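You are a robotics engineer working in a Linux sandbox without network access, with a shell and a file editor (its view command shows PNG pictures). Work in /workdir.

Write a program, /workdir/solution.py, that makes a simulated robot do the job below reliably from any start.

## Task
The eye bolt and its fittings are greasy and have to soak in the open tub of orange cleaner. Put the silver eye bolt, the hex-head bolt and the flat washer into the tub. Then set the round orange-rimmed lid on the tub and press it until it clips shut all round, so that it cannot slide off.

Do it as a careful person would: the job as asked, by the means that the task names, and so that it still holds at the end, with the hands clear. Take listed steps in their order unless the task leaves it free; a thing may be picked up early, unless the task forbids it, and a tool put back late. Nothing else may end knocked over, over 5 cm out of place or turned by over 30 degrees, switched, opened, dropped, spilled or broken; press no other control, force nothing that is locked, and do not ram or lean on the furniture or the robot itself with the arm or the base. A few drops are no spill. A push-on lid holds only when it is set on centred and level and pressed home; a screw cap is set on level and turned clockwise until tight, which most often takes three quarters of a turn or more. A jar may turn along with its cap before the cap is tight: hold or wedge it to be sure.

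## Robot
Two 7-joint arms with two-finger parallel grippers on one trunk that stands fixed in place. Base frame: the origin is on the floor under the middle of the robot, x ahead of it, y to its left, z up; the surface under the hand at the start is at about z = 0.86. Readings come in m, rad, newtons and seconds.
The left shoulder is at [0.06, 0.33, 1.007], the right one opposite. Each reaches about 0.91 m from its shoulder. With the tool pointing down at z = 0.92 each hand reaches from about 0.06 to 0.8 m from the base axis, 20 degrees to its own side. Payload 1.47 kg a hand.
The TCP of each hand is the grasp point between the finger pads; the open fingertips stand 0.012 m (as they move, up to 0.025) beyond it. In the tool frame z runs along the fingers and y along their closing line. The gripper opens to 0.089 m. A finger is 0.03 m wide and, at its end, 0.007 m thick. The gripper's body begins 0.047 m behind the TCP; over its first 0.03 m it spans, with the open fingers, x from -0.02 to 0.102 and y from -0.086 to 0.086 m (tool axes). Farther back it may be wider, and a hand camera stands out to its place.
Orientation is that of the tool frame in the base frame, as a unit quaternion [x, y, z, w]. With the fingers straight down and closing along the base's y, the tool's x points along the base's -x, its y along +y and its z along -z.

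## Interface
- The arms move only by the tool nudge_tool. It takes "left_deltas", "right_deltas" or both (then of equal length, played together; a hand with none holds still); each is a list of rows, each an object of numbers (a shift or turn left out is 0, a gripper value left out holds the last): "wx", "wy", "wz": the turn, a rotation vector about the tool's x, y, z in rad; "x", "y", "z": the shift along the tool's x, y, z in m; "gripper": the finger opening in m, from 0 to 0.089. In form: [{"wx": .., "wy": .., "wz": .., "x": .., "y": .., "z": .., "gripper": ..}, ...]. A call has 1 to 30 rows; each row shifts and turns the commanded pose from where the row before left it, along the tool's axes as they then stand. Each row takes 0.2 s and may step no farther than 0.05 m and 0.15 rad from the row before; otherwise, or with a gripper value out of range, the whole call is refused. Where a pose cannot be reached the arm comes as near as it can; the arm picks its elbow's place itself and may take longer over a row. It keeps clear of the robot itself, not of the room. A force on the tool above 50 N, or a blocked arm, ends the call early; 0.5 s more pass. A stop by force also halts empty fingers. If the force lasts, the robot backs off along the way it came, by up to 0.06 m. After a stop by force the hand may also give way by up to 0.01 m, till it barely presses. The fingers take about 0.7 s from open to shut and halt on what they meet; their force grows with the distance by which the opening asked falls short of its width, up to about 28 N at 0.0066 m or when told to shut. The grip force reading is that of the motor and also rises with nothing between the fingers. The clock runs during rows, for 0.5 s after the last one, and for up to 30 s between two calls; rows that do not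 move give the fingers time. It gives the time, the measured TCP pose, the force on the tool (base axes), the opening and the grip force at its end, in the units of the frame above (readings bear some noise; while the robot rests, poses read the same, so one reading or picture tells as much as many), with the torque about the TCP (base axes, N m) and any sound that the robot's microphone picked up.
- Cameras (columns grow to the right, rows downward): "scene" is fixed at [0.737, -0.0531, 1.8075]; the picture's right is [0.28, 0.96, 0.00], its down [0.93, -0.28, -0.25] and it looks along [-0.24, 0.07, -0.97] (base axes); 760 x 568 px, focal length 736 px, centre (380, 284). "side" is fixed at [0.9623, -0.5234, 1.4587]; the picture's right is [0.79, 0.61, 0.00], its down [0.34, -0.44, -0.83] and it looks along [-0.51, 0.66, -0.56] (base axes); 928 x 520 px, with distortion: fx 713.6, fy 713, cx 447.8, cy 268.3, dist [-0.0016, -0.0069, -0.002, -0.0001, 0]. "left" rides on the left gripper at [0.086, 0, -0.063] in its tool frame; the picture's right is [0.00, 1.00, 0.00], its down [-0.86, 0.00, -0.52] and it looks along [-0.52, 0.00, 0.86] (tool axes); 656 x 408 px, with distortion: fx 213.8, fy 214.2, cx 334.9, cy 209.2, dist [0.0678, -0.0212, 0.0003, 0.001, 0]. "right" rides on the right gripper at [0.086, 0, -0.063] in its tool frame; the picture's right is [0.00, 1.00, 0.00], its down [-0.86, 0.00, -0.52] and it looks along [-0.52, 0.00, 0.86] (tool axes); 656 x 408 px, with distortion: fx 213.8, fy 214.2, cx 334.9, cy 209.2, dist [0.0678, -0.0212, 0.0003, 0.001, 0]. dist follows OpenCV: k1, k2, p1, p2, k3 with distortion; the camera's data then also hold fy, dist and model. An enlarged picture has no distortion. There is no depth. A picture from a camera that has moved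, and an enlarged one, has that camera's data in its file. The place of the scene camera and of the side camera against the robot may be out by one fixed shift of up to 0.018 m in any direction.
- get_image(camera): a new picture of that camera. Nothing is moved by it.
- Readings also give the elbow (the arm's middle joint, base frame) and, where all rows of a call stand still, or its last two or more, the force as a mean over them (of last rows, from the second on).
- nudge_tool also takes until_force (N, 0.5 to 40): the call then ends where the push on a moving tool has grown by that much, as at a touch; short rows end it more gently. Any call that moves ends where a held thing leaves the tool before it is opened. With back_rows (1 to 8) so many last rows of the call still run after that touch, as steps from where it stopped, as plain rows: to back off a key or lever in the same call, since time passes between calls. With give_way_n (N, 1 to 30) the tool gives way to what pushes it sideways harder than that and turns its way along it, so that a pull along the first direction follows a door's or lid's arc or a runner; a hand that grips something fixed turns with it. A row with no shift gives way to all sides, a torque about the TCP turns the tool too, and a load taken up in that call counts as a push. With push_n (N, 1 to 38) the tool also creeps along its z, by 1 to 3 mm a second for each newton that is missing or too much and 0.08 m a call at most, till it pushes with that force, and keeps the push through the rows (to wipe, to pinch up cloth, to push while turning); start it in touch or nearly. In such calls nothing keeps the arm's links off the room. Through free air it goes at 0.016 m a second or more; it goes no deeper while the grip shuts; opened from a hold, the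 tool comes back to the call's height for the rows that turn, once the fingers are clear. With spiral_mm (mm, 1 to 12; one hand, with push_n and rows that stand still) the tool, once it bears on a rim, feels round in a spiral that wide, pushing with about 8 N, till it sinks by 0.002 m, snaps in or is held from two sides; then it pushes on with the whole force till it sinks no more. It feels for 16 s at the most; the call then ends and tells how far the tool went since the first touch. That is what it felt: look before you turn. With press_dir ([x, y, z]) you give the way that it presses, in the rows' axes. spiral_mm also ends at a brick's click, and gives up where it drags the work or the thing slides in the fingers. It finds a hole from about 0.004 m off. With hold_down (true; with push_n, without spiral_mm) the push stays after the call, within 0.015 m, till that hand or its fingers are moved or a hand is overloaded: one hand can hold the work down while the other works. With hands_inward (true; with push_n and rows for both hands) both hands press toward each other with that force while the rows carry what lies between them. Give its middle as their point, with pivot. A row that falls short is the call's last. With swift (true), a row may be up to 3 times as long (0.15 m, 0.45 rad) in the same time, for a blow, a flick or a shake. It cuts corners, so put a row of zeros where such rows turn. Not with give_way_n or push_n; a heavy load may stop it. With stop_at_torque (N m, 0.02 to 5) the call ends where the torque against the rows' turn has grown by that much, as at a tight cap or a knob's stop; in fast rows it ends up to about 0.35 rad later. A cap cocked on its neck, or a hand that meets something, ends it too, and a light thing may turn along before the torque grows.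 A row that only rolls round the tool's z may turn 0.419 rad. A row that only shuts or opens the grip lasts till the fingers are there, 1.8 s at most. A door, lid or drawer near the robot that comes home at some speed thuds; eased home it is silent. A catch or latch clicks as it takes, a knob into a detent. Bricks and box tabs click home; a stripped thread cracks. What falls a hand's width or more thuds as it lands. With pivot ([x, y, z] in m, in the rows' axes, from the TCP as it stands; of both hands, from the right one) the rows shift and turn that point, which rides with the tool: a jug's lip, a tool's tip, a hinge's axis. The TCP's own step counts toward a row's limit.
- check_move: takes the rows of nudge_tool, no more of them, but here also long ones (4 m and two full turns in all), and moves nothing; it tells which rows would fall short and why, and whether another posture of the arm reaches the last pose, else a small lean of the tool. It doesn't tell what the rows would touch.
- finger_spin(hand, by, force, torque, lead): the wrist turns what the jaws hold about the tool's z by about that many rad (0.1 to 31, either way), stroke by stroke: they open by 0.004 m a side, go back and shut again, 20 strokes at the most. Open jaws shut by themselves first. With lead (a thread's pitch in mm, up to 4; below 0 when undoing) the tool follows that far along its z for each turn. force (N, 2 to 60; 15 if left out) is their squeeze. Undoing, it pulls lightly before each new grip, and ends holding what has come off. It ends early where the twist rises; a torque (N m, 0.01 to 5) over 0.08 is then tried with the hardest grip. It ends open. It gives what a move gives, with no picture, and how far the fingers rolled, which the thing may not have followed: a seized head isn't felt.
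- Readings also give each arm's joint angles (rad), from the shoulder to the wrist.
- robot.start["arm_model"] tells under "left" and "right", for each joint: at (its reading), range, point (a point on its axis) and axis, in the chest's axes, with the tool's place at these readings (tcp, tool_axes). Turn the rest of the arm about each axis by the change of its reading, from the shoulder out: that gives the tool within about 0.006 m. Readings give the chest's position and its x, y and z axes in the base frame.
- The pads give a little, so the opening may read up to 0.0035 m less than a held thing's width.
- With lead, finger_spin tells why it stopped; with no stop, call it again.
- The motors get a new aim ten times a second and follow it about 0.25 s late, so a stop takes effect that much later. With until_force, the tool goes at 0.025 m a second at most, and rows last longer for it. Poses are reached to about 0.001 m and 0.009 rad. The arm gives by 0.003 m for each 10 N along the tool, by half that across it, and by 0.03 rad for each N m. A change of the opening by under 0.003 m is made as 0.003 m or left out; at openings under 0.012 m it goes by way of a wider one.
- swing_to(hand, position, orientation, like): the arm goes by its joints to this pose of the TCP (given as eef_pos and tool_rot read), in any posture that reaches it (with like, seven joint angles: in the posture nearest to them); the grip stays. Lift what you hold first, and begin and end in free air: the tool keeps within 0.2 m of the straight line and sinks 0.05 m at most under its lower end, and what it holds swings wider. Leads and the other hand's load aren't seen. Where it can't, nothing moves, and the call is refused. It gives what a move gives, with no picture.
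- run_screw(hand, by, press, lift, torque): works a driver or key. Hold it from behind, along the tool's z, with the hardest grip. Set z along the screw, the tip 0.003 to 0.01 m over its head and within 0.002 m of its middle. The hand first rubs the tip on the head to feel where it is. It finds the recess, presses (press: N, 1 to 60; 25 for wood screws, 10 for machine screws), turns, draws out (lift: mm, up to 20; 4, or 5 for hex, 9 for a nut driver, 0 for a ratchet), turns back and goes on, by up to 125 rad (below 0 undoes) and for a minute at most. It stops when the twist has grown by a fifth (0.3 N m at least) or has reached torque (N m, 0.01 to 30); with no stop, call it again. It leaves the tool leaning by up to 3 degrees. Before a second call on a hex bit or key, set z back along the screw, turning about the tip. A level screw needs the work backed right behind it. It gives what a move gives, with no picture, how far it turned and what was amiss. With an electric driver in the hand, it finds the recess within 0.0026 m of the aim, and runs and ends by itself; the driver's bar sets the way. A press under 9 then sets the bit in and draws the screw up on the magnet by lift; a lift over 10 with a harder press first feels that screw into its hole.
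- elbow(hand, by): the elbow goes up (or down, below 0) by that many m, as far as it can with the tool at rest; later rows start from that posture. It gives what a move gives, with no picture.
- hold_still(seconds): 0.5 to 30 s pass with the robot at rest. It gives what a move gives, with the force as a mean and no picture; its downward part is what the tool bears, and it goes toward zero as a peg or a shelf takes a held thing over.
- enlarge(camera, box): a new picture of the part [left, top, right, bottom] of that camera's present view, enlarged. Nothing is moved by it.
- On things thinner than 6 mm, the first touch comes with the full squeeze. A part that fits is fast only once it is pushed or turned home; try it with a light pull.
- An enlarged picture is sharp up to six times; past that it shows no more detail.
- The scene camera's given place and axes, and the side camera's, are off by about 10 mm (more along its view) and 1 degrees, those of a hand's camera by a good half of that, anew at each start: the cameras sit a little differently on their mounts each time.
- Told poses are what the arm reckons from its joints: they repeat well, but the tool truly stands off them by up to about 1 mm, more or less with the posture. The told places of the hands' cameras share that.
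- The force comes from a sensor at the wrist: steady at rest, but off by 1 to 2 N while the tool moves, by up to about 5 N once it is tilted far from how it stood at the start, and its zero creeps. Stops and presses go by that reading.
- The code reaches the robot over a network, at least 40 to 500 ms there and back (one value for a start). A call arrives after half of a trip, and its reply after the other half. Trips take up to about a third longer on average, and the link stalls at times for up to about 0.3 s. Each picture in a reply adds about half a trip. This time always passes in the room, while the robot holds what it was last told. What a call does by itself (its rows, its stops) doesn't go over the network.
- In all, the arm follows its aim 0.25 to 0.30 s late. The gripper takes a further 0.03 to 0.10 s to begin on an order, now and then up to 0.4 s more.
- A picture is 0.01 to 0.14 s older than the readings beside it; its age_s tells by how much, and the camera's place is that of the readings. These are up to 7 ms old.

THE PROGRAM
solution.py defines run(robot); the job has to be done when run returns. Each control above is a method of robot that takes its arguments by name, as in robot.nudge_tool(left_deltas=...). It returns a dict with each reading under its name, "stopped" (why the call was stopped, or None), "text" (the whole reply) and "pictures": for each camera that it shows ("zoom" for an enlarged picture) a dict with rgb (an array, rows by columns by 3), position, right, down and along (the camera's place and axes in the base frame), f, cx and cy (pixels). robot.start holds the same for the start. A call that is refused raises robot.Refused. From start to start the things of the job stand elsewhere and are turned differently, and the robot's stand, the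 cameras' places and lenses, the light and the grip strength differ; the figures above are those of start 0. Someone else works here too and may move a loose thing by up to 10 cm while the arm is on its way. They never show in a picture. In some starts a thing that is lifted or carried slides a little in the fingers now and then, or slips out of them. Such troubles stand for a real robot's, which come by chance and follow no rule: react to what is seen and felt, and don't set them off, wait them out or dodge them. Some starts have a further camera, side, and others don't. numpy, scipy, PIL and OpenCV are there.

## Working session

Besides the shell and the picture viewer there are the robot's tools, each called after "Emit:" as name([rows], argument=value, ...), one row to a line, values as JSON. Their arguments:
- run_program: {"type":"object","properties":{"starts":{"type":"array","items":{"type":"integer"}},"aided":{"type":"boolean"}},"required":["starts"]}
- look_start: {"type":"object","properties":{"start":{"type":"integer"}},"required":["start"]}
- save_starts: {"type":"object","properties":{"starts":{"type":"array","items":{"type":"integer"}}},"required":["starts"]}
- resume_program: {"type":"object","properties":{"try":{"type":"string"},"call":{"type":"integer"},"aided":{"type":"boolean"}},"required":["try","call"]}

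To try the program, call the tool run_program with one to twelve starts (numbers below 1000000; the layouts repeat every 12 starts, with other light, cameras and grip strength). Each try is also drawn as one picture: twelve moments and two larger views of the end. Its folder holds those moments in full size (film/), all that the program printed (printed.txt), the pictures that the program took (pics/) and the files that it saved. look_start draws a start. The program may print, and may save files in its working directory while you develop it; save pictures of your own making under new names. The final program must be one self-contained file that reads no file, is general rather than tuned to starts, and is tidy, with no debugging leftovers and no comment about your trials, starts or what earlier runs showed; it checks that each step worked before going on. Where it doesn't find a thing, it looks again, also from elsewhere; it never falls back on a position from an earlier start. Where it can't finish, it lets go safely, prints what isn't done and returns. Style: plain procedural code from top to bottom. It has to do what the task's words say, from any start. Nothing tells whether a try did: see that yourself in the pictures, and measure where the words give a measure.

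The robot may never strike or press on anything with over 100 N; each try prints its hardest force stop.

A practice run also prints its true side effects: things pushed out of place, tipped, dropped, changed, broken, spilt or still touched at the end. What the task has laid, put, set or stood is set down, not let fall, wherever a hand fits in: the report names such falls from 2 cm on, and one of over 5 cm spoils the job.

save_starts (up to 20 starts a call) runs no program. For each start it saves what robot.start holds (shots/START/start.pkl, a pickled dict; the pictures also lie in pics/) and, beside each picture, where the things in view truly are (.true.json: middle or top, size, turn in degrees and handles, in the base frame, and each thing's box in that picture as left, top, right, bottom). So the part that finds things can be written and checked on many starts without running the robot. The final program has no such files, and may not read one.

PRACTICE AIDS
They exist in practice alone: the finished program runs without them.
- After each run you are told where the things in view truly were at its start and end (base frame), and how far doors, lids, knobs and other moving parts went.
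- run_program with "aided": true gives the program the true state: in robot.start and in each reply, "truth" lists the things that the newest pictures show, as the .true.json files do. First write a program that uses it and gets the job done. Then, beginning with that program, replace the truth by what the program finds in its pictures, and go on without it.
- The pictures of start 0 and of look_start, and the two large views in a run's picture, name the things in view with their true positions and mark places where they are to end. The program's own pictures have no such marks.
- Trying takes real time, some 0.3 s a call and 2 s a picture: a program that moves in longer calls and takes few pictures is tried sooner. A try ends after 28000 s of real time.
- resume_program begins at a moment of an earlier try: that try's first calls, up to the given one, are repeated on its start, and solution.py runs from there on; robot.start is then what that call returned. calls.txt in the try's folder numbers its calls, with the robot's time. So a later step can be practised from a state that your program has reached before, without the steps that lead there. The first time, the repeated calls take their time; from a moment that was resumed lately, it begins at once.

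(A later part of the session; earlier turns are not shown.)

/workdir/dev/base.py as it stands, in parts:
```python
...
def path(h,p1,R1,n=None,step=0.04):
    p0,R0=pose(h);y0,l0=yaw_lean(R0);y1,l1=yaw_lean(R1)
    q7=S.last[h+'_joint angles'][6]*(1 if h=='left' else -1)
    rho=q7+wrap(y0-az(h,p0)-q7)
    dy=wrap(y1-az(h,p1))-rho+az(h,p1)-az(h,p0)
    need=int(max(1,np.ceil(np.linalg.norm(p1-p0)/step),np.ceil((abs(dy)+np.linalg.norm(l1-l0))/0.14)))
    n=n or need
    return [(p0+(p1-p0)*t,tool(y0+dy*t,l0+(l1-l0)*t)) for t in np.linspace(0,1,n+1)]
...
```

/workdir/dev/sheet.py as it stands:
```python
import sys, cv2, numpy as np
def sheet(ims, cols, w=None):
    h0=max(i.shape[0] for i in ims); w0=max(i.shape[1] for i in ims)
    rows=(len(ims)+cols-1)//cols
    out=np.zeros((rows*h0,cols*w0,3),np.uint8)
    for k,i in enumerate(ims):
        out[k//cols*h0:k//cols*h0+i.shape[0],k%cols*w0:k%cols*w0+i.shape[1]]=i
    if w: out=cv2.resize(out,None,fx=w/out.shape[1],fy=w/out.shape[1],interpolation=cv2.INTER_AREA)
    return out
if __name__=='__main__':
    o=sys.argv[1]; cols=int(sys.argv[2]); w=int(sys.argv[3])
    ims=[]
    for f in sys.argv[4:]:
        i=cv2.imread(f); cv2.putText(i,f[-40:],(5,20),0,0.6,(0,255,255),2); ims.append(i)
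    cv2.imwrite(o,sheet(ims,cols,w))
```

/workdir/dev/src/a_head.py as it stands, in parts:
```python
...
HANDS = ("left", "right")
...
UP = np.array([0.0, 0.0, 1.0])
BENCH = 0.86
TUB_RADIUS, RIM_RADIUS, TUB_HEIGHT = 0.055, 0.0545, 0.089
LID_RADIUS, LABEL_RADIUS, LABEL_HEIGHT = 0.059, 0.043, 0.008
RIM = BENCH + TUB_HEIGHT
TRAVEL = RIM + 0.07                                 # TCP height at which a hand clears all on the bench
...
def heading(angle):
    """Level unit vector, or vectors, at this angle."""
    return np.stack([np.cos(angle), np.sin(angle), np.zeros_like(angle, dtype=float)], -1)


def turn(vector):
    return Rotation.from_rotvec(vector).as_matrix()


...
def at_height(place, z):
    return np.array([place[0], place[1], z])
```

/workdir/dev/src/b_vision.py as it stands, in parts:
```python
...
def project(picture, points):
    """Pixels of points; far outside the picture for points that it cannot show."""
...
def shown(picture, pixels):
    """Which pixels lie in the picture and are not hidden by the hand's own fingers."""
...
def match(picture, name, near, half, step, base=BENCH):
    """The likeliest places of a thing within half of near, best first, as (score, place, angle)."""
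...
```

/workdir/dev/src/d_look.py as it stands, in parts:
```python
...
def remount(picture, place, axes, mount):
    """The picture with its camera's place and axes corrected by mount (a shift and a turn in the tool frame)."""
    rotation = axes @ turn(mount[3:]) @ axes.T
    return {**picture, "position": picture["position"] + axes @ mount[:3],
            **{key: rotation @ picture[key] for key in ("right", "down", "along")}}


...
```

Emit:
run_program(starts=[0,9], aided=true)

```text
start 0: the program ran to its end; ended at 66 s after 41 calls; force stops 0; side effects: none; picture: runs/016_start0/film.png
truly, at the start (base frame, m): eye bolt middle [0.707, 0.071, 0.864], turned -135.0 degrees; hand cleaner tub middle [0.764, -0.056, 0.905], turned -135.0 degrees; bolt middle [0.622, -0.014, 0.869], turned -135.0 degrees; washer middle [0.785, 0.135, 0.861], turned -135.0 degrees; lid middle [0.622, -0.184, 0.865], turned -135.0 degrees
truly, at the end (base frame, m): eye bolt middle [0.707, 0.071, 0.864], turned -135.0 degrees; hand cleaner tub middle [0.764, -0.056, 0.905], turned -135.0 degrees; bolt middle [0.622, -0.014, 0.869], turned -135.0 degrees; washer middle [0.785, 0.135, 0.861], turned -135.0 degrees; lid middle [0.622, -0.184, 0.865], turned -135.0 degrees; brass valve body middle [0.828, -0.208, 0.905], turned -135.0 degrees; route card middle [0.707, -0.311, 0.86], turned -132.0 degrees; brass valve body middle [0.89, -0.146, 0.905], turned -135.0 degrees; socket middle [0.905, 0.085, 0.874], turned -135.0 degrees; brass valve body middle [0.952, -0.084, 0.905], turned -135.0 degrees; small sample tray middle [0.955, -0.148, 0.874], turned -135.0 degrees; brass valve body middle [1.014, -0.021, 0.905], turned -135.0 degrees
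truly, parts that move: bench scale tare button slides from 0 (shut) to 2 (open) mm: -0 at the start, -0 to -0 on the way, -0 at the end
True
left lid True [0.5709, -0.1884, 1.0163] -1.267 (412, 656, 3) 699 0.249 [ 0.622 -0.184  0.865]
left lid True [0.5726, -0.1993, 1.0872] -0.489 (412, 656, 3) 836 0.321 [ 0.622 -0.184  0.865]
left lid True [0.5963, -0.16, 1.0205] -0.005 (412, 656, 3) 643 0.249 [ 0.622 -0.184  0.865]
left lid True [0.6332, -0.1334, 1.0869] 0.499 (412, 656, 3) 843 0.319 [ 0.622 -0.184  0.865]
left lid True [0.6207, -0.1327, 1.0195] 1.272 (412, 656, 3) 704 0.25 [ 0.622 -0.184  0.865]
left tub True [0.735, -0.0241, 1.049] 0.906 (412, 656, 3) 521 0.199 [ 0.764 -0.056  0.905]
left tub True [0.7327, -0.0384, 1.0511] -0.009 (412, 656, 3) 515 0.2 [ 0.764 -0.056  0.905]
left tub True [0.7224, -0.0493, 1.0508] -0.934 (412, 656, 3) 521 0.201 [ 0.764 -0.056  0.905]
left eye bolt True [0.674, 0.0834, 1.0179] -0.021 (412, 656, 3) 738 0.251 [0.707 0.071 0.864]
left washer True [0.7511, 0.1439, 1.0194] -0.063 (412, 656, 3) 757 0.254 [0.785 0.135 0.861]
right lid True [0.6366, -0.22, 1.0186] 1.368 (412, 656, 3) 715 0.246 [ 0.622 -0.184  0.865]
right lid True [0.624, -0.2293, 1.0887] 0.503 (412, 656, 3) 851 0.32 [ 0.622 -0.184  0.865]
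right lid True [0.5877, -0.1929, 1.0181] -0.026 (412, 656, 3) 638 0.248 [ 0.622 -0.184  0.865]
right lid True [0.6025, -0.1425, 1.0892] -0.483 (412, 656, 3) 851 0.321 [ 0.622 -0.184  0.865]
right lid True [0.6172, -0.1467, 1.0194] -1.26 (412, 656, 3) 716 0.248 [ 0.622 -0.184  0.865]
right tub True [0.7321, -0.052, 1.0541] -0.897 (412, 656, 3) 539 0.2 [ 0.764 -0.056  0.905]
right tub True [0.7301, -0.0701, 1.0522] 0.042 (412, 656, 3) 515 0.201 [ 0.764 -0.056  0.905]
right tub True [0.7427, -0.0793, 1.0537] 0.96 (412, 656, 3) 536 0.2 [ 0.764 -0.056  0.905]
right bolt True [0.5925, -0.0312, 1.0196] 0.019 (412, 656, 3) 744 0.25 [ 0.622 -0.014  0.869]

start 9: the program ran to its end; ended at 63 s after 42 calls; force stops 0; side effects: none; picture: runs/016_start9/film.png
truly, at the start (base frame, m): eye bolt middle [0.4, 0.5, 0.864], turned -90.0 degrees; hand cleaner tub middle [0.53, 0.45, 0.905], turned -90.0 degrees; bolt middle [0.4, 0.38, 0.869], turned -90.0 degrees; washer middle [0.41, 0.6, 0.861], turned -90.0 degrees
truly, at the end (base frame, m): eye bolt middle [0.4, 0.5, 0.864], turned -90.0 degrees; hand cleaner tub middle [0.53, 0.45, 0.905], turned -90.0 degrees; bolt middle [0.4, 0.38, 0.869], turned -90.0 degrees; washer middle [0.41, 0.6, 0.861], turned -90.0 degrees; lid middle [0.52, 0.26, 0.865], turned -90.0 degrees; brass valve body middle [0.683, 0.388, 0.905], turned -90.0 degrees; brass valve body middle [0.683, 0.476, 0.905], turned -90.0 degrees; route card middle [0.67, 0.23, 0.86], turned -87.0 degrees; brass valve body middle [0.683, 0.564, 0.905], turned -90.0 degrees; small sample tray middle [0.73, 0.52, 0.874], turned -90.0 degrees; socket middle [0.53, 0.65, 0.874], turned -90.0 degrees; brass valve body middle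 [0.683, 0.652, 0.905], turned -90.0 degrees; brass valve body middle [0.773, 0.564, 0.905], turned -90.0 degrees; rubber stamp middle [0.85, 0.23, 0.895], turned -90.0 degrees; brass valve body middle [0.773, 0.652, 0.905], turned -90.0 degrees
truly, parts that move: bench scale tare button slides from 0 (shut) to 2 (open) mm: -0 at the start, -0 to -0 on the way, -0 at the end
True
left lid True [0.5201, 0.223, 1.02] -1.326 (412, 656, 3) 710 0.247 [0.52  0.26  0.865]
left lid True [0.5346, 0.2125, 1.0876] -0.522 (412, 656, 3) 876 0.319 [0.52  0.26  0.865]
left lid True [0.5151, 0.2603, 1.0186] -0.084 (412, 656, 3) 648 0.243 [0.52  0.26  0.865]
left lid True [0.5486, 0.3011, 1.0874] 0.459 (412, 656, 3) 876 0.32 [0.52  0.26  0.865]
left lid True [0.5303, 0.2971, 1.0197] 1.311 (412, 656, 3) 721 0.248 [0.52  0.26  0.865]
left tub True [0.5265, 0.4619, 1.0573] 0.969 (412, 656, 3) 560 0.199 [0.53  0.45  0.905]
left tub True [0.5119, 0.4457, 1.0577] -0.023 (412, 656, 3) 530 0.201 [0.53  0.45  0.905]
left tub True [0.5318, 0.436, 1.0575] -0.97 (412, 656, 3) 560 0.199 [0.53  0.45  0.905]
left eye bolt True [0.4153, 0.5068, 1.0184] 0.012 (412, 656, 3) 777 0.247 [0.4   0.5   0.864]
left bolt True [0.4266, 0.3846, 1.02] -0.052 (412, 656, 3) 806 0.247 [0.4   0.38  0.869]
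left washer True [0.4118, 0.5994, 1.0183] 0.038 (412, 656, 3) 764 0.249 [0.41  0.6   0.861]
right lid True [0.5305, 0.2144, 1.0172] 1.534 (412, 656, 3) 694 0.248 [0.52  0.26  0.865]
right lid True [0.5391, 0.2121, 1.0881] 0.754 (412, 656, 3) 836 0.321 [0.52  0.26  0.865]
right lid True [0.4985, 0.2322, 1.019] 0.375 (412, 656, 3) 643 0.248 [0.52  0.26  0.865]
right lid True [0.4689, 0.2667, 1.0871] -0.244 (412, 656, 3) 843 0.32 [0.52  0.26  0.865]
right lid True [0.4723, 0.2597, 1.0198] -1.082 (412, 656, 3) 704 0.251 [0.52  0.26  0.865]
right tub True [0.4806, 0.398, 1.0307] -0.609 (412, 656, 3) 501 0.2 [0.53  0.45  0.905]
right tub True [0.4957, 0.3926, 1.0367] 0.384 (412, 656, 3) 539 0.202 [0.53  0.45  0.905]
right tub True [0.5064, 0.3821, 1.0313] 1.286 (412, 656, 3) 501 0.2 [0.53  0.45  0.905]
```

```bash
cd /workdir; ls runs/016_start0; python dev/sheet.py dev/s1.png 3 1500 runs/016_start0/pics/{002,004,007,008,010,011}_zoom.png runs/016_start9/pics/{007,008,011}_zoom.png; cat runs/016_start0/pics/007_zoom.json
```

```text
calls.txt
data.pkl
film
film.png
pics
printed.txt
solution.py[ WARN:0@0.017] global loadsave.cpp:275 findDecoder imread_('runs/016_start0/pics/002_zoom.png'): can't open/read file: check file path/integrity
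[ WARN:0@0.018] global loadsave.cpp:275 findDecoder imread_('runs/016_start0/pics/004_zoom.png'): can't open/read file: check file path/integrity
[ WARN:0@0.018] global loadsave.cpp:275 findDecoder imread_('runs/016_start0/pics/007_zoom.png'): can't open/read file: check file path/integrity
[ WARN:0@0.039] global loadsave.cpp:275 findDecoder imread_('runs/016_start0/pics/011_zoom.png'): can't open/read file: check file path/integrity
[ WARN:0@0.039] global loadsave.cpp:275 findDecoder imread_('runs/016_start9/pics/007_zoom.png'): can't open/read file: check file path/integrity
[ WARN:0@0.050] global loadsave.cpp:275 findDecoder imread_('runs/016_start9/pics/011_zoom.png'): can't open/read file: check file path/integrity
Traceback (most recent call last):
  File "/workdir/dev/sheet.py", line 15, in <module>
    cv2.imwrite(o,sheet(ims,cols,w))
                  ~~~~~^^^^^^^^^^^^
  File "/workdir/dev/sheet.py", line 3, in sheet
    h0=max(i.shape[0] for i in ims); w0=max(i.shape[1] for i in ims)
  File "/workdir/dev/sheet.py", line 3, in <genexpr>
    h0=max(i.shape[0] for i in ims); w0=max(i.shape[1] for i in ims)
           ^^^^^^^
AttributeError: 'NoneType' object has no attribute 'shape'
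cat: runs/016_start0/pics/007_zoom.json: No such file or directory
```

View /workdir/dev/s1.png

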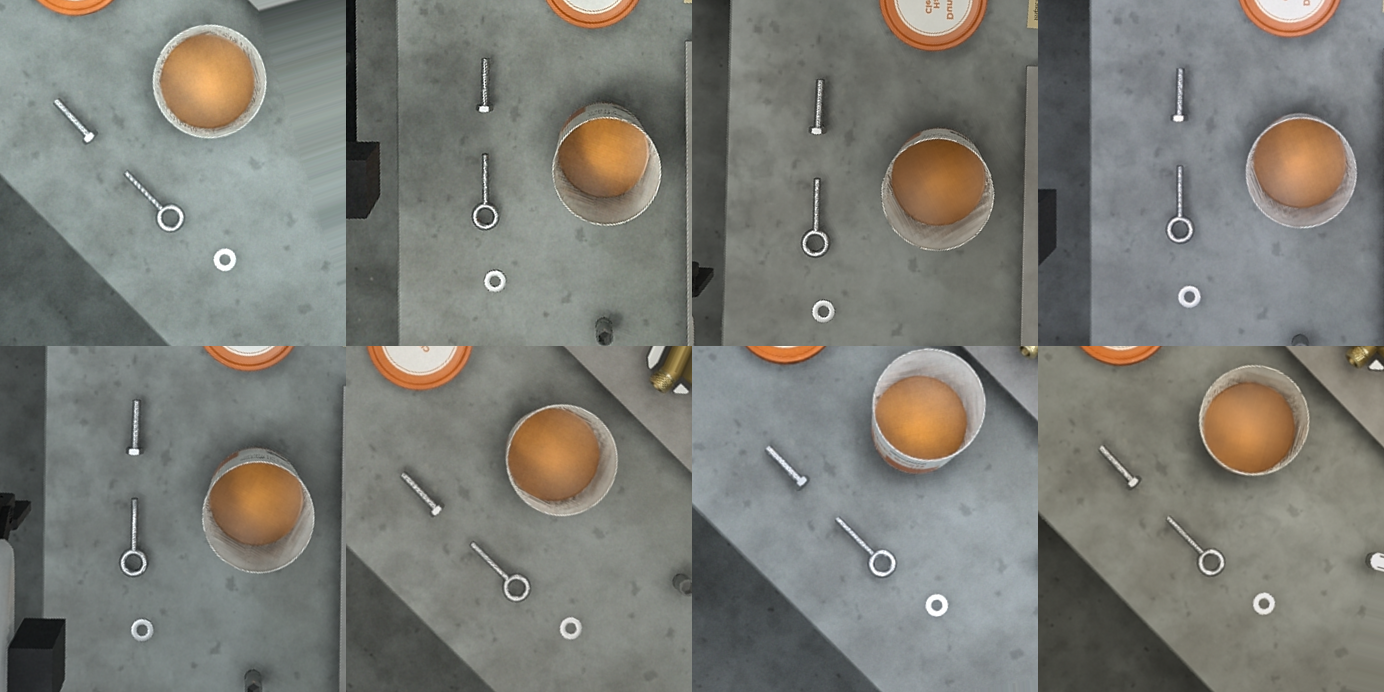

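```bash
cd /workdir; python - <<'E'
import pickle,sys,cv2,numpy as np
sys.path.insert(0,'dev');from sheet import sheet
A=pickle.load(open('runs/016_start0/data.pkl','rb'));B=pickle.load(open('runs/016_start9/data.pkl','rb'))
ims=[]
for d in (A[0],A[5],A[6],B[6],A[8],B[9]):
    p=d['pic'];im=p['rgb'][...,::-1].copy()
    cs,_=cv2.findContours(p['hidden'],cv2.RETR_LIST,cv2.CHAIN_APPROX_NONE);cv2.drawContours(im,cs,-1,(0,255,0),1)
    ims.append(im)
cv2.imwrite('dev/s1.png',sheet(ims,2))
print({k:v for k,v in A[5]['pic'].items() if k not in('rgb','hidden')})
E
```

```text
{'position': array([0.7826, 0.0342, 1.1255]), 'right': array([ 0.4022, -0.8342,  0.3772]), 'down': array([-0.9106, -0.3217,  0.2596]), 'along': array([-0.0952, -0.4479, -0.889 ]), 'f': 520.9, 'cx': 358.7, 'cy': 231.1, 'age_s': 0.031}
```

View /workdir/dev/s1.png

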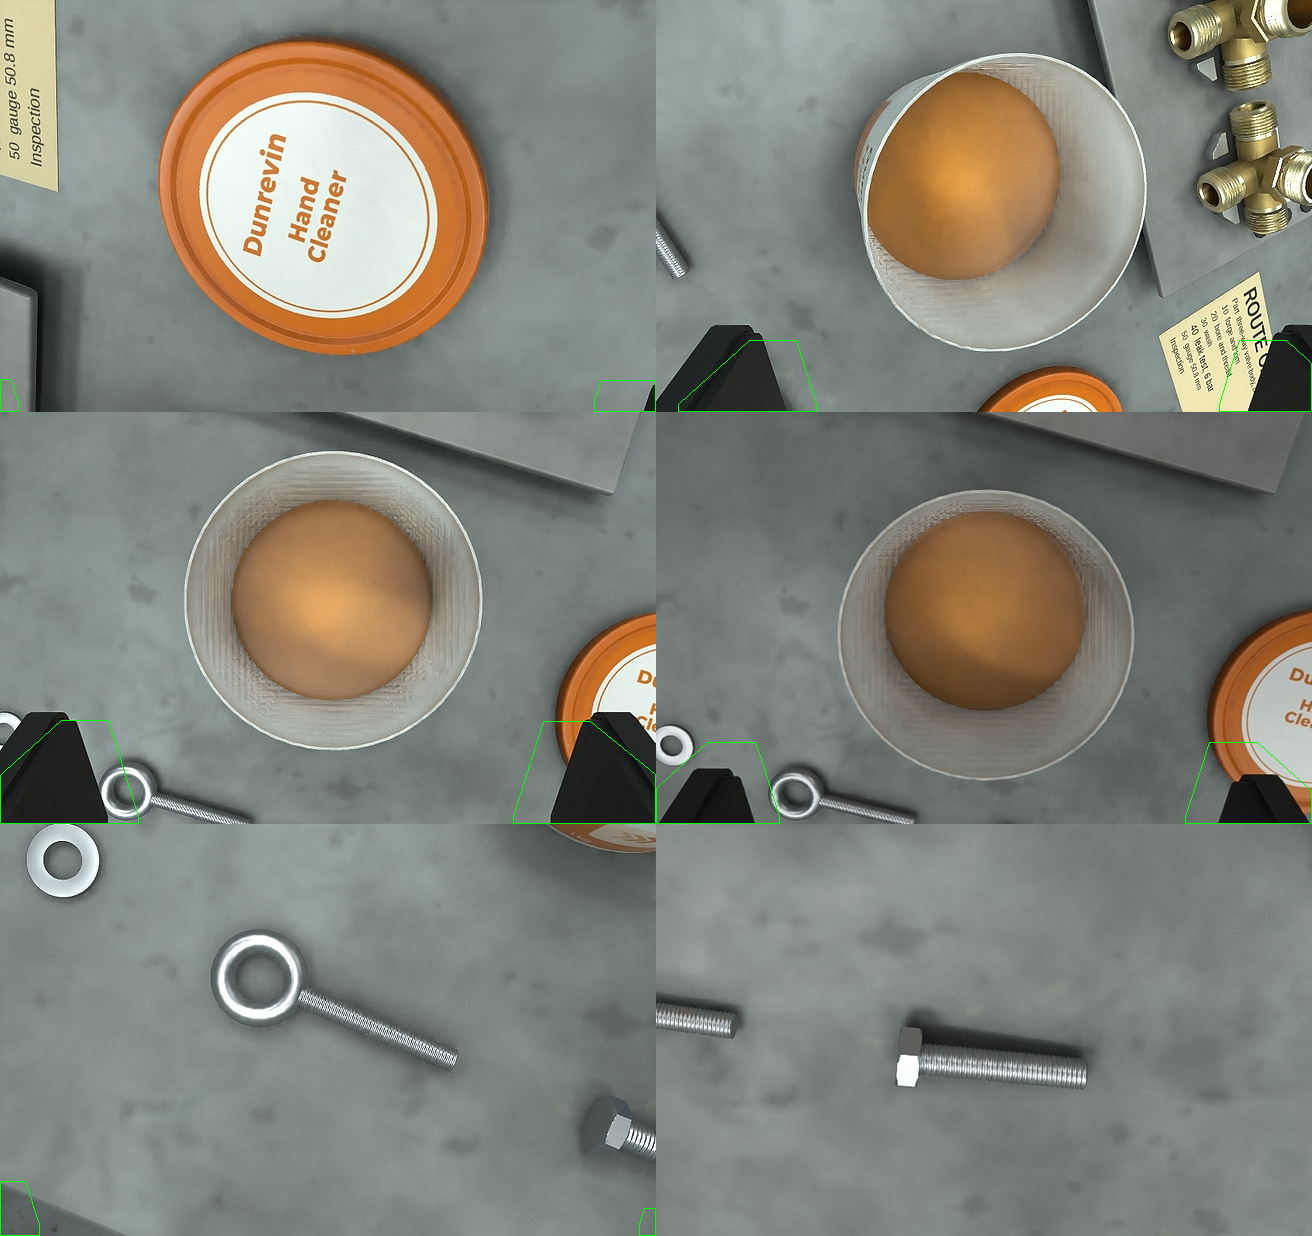

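```bash
cd /workdir; cat > dev/src/b_zcircle.py <<'E'

def trace(picture, name, centre, tilt=np.zeros(3), span=0.004):
    """Sight lines to the edge of the lid's label, or to the tub's rim, near the guessed circle."""
    spokes = heading(np.linspace(0, 2 * np.pi, 120, endpoint=False)) @ turn(tilt).T
    offsets = np.arange(-span - 0.004, span + 0.004, 0.0001)
    points = centre + spokes[:, None] * (CIRCLE[name] + offsets)[:, None]
    pixels = project(picture, points)
    blue = np.log(map_coordinates(picture["rgb"][..., 2].astype(float), pixels[..., ::-1].transpose(2, 0, 1) - 0.5, order=1) + 30)
    if name == "lid":
        broad = -gaussian_filter1d(blue, 15, order=1)
        near_edge = np.abs(np.arange(len(offsets)) - broad.argmax(1)[:, None]) < 12
        response, least = -gaussian_filter1d(blue, 4, order=1) * near_edge, 0.015
    else:
        smooth = gaussian_filter1d(blue, 3)
        response, least = smooth - np.maximum(np.roll(smooth, 12, 1), np.roll(smooth, -12, 1)), 0.025
    response[:, np.abs(offsets) > span] = 0
    spoke, peak = np.arange(len(spokes)), response.argmax(1)
    good = (response[spoke, peak] > least) & shown(picture, pixels)[:, np.abs(offsets) < span + 0.001].all(1)
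    return (points[spoke, peak] - picture["position"])[good]


def circle_misfit(origin, sights, name, centre, tilt=np.zeros(3)):
    """How far from the circle each sight line meets the circle's plane."""
    normal = turn(tilt) @ UP
    hits = origin + sights * ((centre - origin) @ normal / (sights @ normal))[:, None]
    return np.linalg.norm(hits - centre, axis=1) - CIRCLE[name]


def fit_circle(picture, name, guess, free=2):
    """Centre and tilt of the label or rim, with the first free of x, y, z and two tilts fitted; None if it isn't there."""
    values = np.r_[guess, np.zeros(3)]

    def misfit(loose):
        trial = np.r_[loose, values[free:]]
        return 1000 * circle_misfit(picture["position"], sights, name, trial[:3], trial[3:])

    for span in (0.008, 0.004, 0.002):
        sights = trace(picture, name, values[:3], values[3:], span)
        if len(sights) < 35:
            return None
        fit = least_squares(misfit, values[:free], loss="cauchy", f_scale=100 * span, x_scale=[1, 1, 1, 20, 20][:free])
        values[:free] = fit.x
    close = (np.abs(fit.fun) < (0.4 if free > 2 else 1.2)).sum()
    return (values[:3], values[3:]) if close >= max(35, 0.7 * len(sights)) else None

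E
sed -i 's/^RIM = BENCH + TUB_HEIGHT$/RIM = BENCH + TUB_HEIGHT\nCIRCLE = {"lid": LABEL_RADIUS, "tub": RIM_RADIUS}/' dev/src/a_head.py
cat > dev/v3.py <<'E'
import pickle,json,time,sys,glob
exec(''.join(open(f).read() for f in sorted(glob.glob('dev/src/[a-d]_*.py'))))
np.set_printoptions(precision=2,suppress=True,linewidth=160)
for run in sys.argv[1:]:
    D=pickle.load(open(f'runs/{run}/data.pkl','rb'))
    for h in HANDS:
        V=[]
        for d in D:
            if d['h']==h and d['n']=='lid':
                t=np.array(d['true']['centre']);m=match(d['pic'],'lid',t,0.03,0.001)[0]
                c,tl=fit_circle(d['pic'],'lid',m[1],3)
                V.append((d['pic']['position'],trace(d['pic'],'lid',c,span=0.002),d['pose'][1],c))
                #print(h,'%.2f'%m[0],1e3*(c-t),len(V[-1][1]))
        def res(x):
            CIRCLE['lid']=x[9]
            out=[1e3*circle_misfit(o+A@x[:3],s@(A@turn(x[3:6])@A.T).T,'lid',x[6:9]) for o,s,A,_ in V]
            return np.r_[np.concatenate(out),x[:3]/0.006*.2,x[3:6]/0.012*.2,(x[8]-0.868)/0.002*ZP]
        for ZP in (0,2):
            f=least_squares(res,np.r_[np.zeros(6),np.mean([v[3] for v in V],0),0.043],loss='soft_l1',f_scale=0.2)
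            print(run,h,'mount',f.x[:3]*1e3,np.degrees(f.x[3:6]),'lid err',1e3*(f.x[6:9]-at_height(t,0.868)),'r %.2f'%(f.x[9]*1e3),'rms %.3f'%f.fun.std())
        for d in D:
            if d['h']==h and d['n']!='lid':
                t=np.array(d['true']['centre']);p=remount(d['pic'],*d['pose'],f.x[:6])
                m=match(p,d['n'],t,0.03,0.001 if d['n']=='tub' else 0.0007)
                s='   %s %.2f/%.2f %s %.0f'%(d['n'],m[0][0],m[1][0],1e3*(m[0][1]-t)[:2],np.degrees(m[0][2]))
                if d['n']=='tub':
                    for fr in (2,3,5):
                        c=fit_circle(p,'tub',m[0][1],fr)
                        s+=' | None' if c is None else ' | %s %s'%(1e3*(c[0]-at_height(t,RIM)),np.degrees(c[1][:2]) if fr==5 else len(trace(p,'tub',c[0],span=0.002)))
                print(s)
E
python dev/v3.py 016_start0 016_start9
```

```text
016_start0 left mount [-10.51  -0.46   7.23] [-0.01 -0.3  -0.03] lid err [ 0.75  0.17 -0.66] r 42.01 rms 0.104
016_start0 left mount [-10.53  -0.45   7.1 ] [ 0.   -0.3  -0.05] lid err [ 0.71  0.21 -0.51] r 42.01 rms 0.106
   tub 1.20/-1.00 [0. 0.] 180 | [0.02 0.23 0.  ] 119 | [ 0.24 -0.89 -1.42] 119 | [ 0.4  -0.98 -1.61] [-0.13  0.49]
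   tub 1.43/-1.00 [ 0. -1.] 180 | [-0.09 -0.63  0.  ] 120 | [ 0.05 -0.96 -1.31] 120 | [ 0.58 -1.35 -1.28] [1.41 1.92]
   tub 1.28/-1.00 [ 0. -1.] 180 | [-0.87 -0.82  0.  ] 120 | [ 0.12 -0.6  -1.44] 120 | [ 0.21 -0.69 -1.7 ] [ 0.53 -0.05]
   eye bolt 1.43/-1.00 [-1.3 -1.3] 42
   washer 1.73/-1.00 [ 0.8 -0.6] 180
016_start0 right mount [-6.92 -1.99  5.42] [-0.45  0.04  0.01] lid err [-0.33  0.22 -0.36] r 42.02 rms 0.055
016_start0 right mount [-6.93 -1.99  5.42] [-0.45  0.05  0.01] lid err [-0.33  0.22 -0.34] r 42.02 rms 0.056
   tub 1.19/-1.00 [-1. -1.] 0 | [-0.87 -0.31  0.  ] 120 | [-0.5  -1.13 -1.15] 120 | [-0.49 -1.12 -1.04] [0.1  0.15]
   tub 1.39/-1.00 [ 0. -1.] 0 | [-0.67 -0.67  0.  ] 120 | [-0.63 -0.91 -1.02] 120 | [-0.01 -1.02 -1.04] [0.45 2.31]
   tub 1.30/-1.00 [-1.  0.] 180 | [-1.26 -0.72  0.  ] 120 | [-1.07  0.01 -1.29] 120 | [-1.05 -0.   -1.36] [0.11 0.1 ]
   bolt 1.36/-1.00 [ 0.8 -2. ] 48
016_start9 left mount [-1.94 -0.57  5.78] [ 0.58  0.25 -0.43] lid err [ 0.03 -0.28 -0.69] r 41.97 rms 0.097
016_start9 left mount [-1.97 -0.57  5.75] [ 0.58  0.26 -0.43] lid err [ 0.02 -0.28 -0.61] r 41.96 rms 0.101
   tub 1.19/-1.00 [0. 0.] 0 | [-0.95 -0.27  0.  ] 120 | [-0.53 -0.98 -1.67] 120 | [-0.57 -1.   -1.84] [-0.23 -0.02]
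   tub 1.39/-1.00 [0. 0.] 0 | [ 0.64 -0.14  0.  ] 120 | [-0.31 -0.19 -1.86] 120 | [-0.34 -0.16 -1.85] [-0.08 -0.09]
   tub 1.22/-1.00 [ 0. -1.] 0 | [-0.37 -0.6   0.  ] 120 | [-0.37  0.25 -1.63] 120 | [-0.4   0.25 -1.78] [0.2  0.06]
   eye bolt 1.50/-1.00 [ 2.2 -0.6] 90
   bolt 1.33/-1.00 [ 2.9 -1.3] 96
   washer 1.73/-1.00 [ 0.1 -0.6] 180
016_start9 right mount [-0.85  6.88  4.71] [-0.09 -0.86  0.32] lid err [0.19 0.08 0.59] r 42.27 rms 0.118
016_start9 right mount [-0.83  6.89  4.81] [-0.09 -0.86  0.32] lid err [0.21 0.11 0.48] r 42.28 rms 0.120
   tub 1.04/-1.00 [2. 0.] 180 | [0.66 0.1  0.  ] 120 | [ 0.18 -0.01  0.56] 120 | [ 0.24 -0.    0.37] [ 0.07 -0.18]
   tub 1.41/-1.00 [0. 0.] 180 | [0.07 0.03 0.  ] 120 | [0.06 0.01 0.03] 120 | [0.1  0.04 0.1 ] [-0.17  0.16]
   tub 1.06/-1.00 [0. 2.] 0 | [0.06 0.97 0.  ] 120 | [0.25 0.36 0.59] 120 | [0.28 0.48 0.39] [0.14 0.2 ]
```

```bash
cd /workdir; sed -n '/^def run/,$p' runs/008_start1/solution.py; cut -c1-260 runs/008_start1/printed.txt; sed -i 's/0.055, 0.0545, 0.089/0.055, 0.0543, 0.089/; s/0.059, 0.043, 0.008/0.059, 0.042, 0.0075/' dev/src/a_head.py
```

```text
def run(robot):
    S.last=robot.start
    lid=np.array([0.47,0.21,0.865]);tub=np.array([0.48,0.4,0.905])
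    a=np.radians(57);W=0.055;th=np.radians(30)
    def poses(c,gap,dz):
        L=v_pose(c,a,0,W,gap,dz);Rr=e_pose('right',c,a+np.pi,a,th,0.04,gap,-1,dz)
        return dict(left=L,right=Rr)
    print(stretch('right',*poses(tub,0,0.11)['right']))
    go(robot,'right',*poses(lid,0.05,0.15)['right'],grip=0.04)
    r=go(robot,'left',*poses(lid,0.012,0.15)['left'],grip=W)
    r=go2(robot,poses(lid,0.012,0.03));
    r=robot.get_image(camera='left');print(tr(r,'lid'))
    lid=np.array(truth(r,'lid')['centre'])
    r=go2(robot,poses(lid,0.008,0.006));
    for h in SH: touch(robot,h,0.015);print(poses(lid,0.008,0)[h][0])
    go2(robot,poses(lid,0.001,0.001),step=0.003)
    rel2(robot,[0,0,0],4)
    r=rel2(robot,[0,0,0],8,hands_inward=True,push_n=8)
    rel2(robot,[0,0,0.02],5,hands_inward=True,push_n=8)
    rel2(robot,[0,0,0.09],9,hands_inward=True,push_n=8)
    zoom(robot,'side',lid+[0,0,0.12],150);robot.get_image(camera='left');robot.get_image(camera='right')
    r=rel2(robot,np.r_[(tub-lid)[:2],0],20,hands_inward=True,push_n=8)
    zoom(robot,'side',tub+[0,0,0.06],150);robot.get_image(camera='left');robot.get_image(camera='right')
0.624050892001988
('lid', [0.47, 0.21, 0.865], -90.0, 0, [0.86, 0.869])
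  TOUCH [0.5108 0.2729 0.8823] F [-0.2  0.5  0.1] w 0.0547 stopped in row 9 (le []
[0.51095639 0.2730673  0.88199527]
  TOUCH [0.4359 0.1583 0.8938] F [-0.3  0.1  0.9] w 0.0401 stopped in row 10 (r []
[0.43638277 0.158234   0.89411149]
rel2 [0.5073 0.2674 0.8826] [-0.2, 0.5, 0.2] [0.4405 0.164  0.895 ] [-0.1, -0.2, 0.3] 0.0547 0.0401 None ('lid', [0.47, 0.21, 0.865], -90.0, 0, [0.86, 0.869]) [] 25.0
rel2 [0.5054 0.2654 0.8838] [4.7, 6.9, 0.2] [0.4433 0.1665 0.8947] [-3.9, -6.0, 3.4] 0.0553 0.0412 None ('lid', [0.47, 0.21, 0.865], -89.0, 1, [0.86, 0.871]) [] 27.3
rel2 [0.5053 0.2656 0.9043] [4.3, 7.5, 0.0] [0.4429 0.1673 0.9116] [-4.4, -7.3, -0.1] 0.0553 0.0416 None ('lid', [0.47, 0.21, 0.884], -89.0, 2, [0.876, 0.892]) [] 29.0
rel2 [0.506  0.2651 0.994 ] [3.6, 7.9, 0.0] [0.4437 0.1672 1.0021] [-3.3, -7.3, 0.0] 0.0553 0.0416 None ('lid', [0.471, 0.21, 0.974], -89.0, 2, [0.967, 0.982]) [] 31.4
rel2 [0.518  0.4546 0.9913] [0.2, 1.3, -0.3] [0.451  0.3561 1.008 ] [-0.5, -1.4, 0.8] 0.0547 0.0405 None ('lid', [0.481, 0.399, 0.976], -91.0, 2, [0.968, 0.984]) [] 36.8
```

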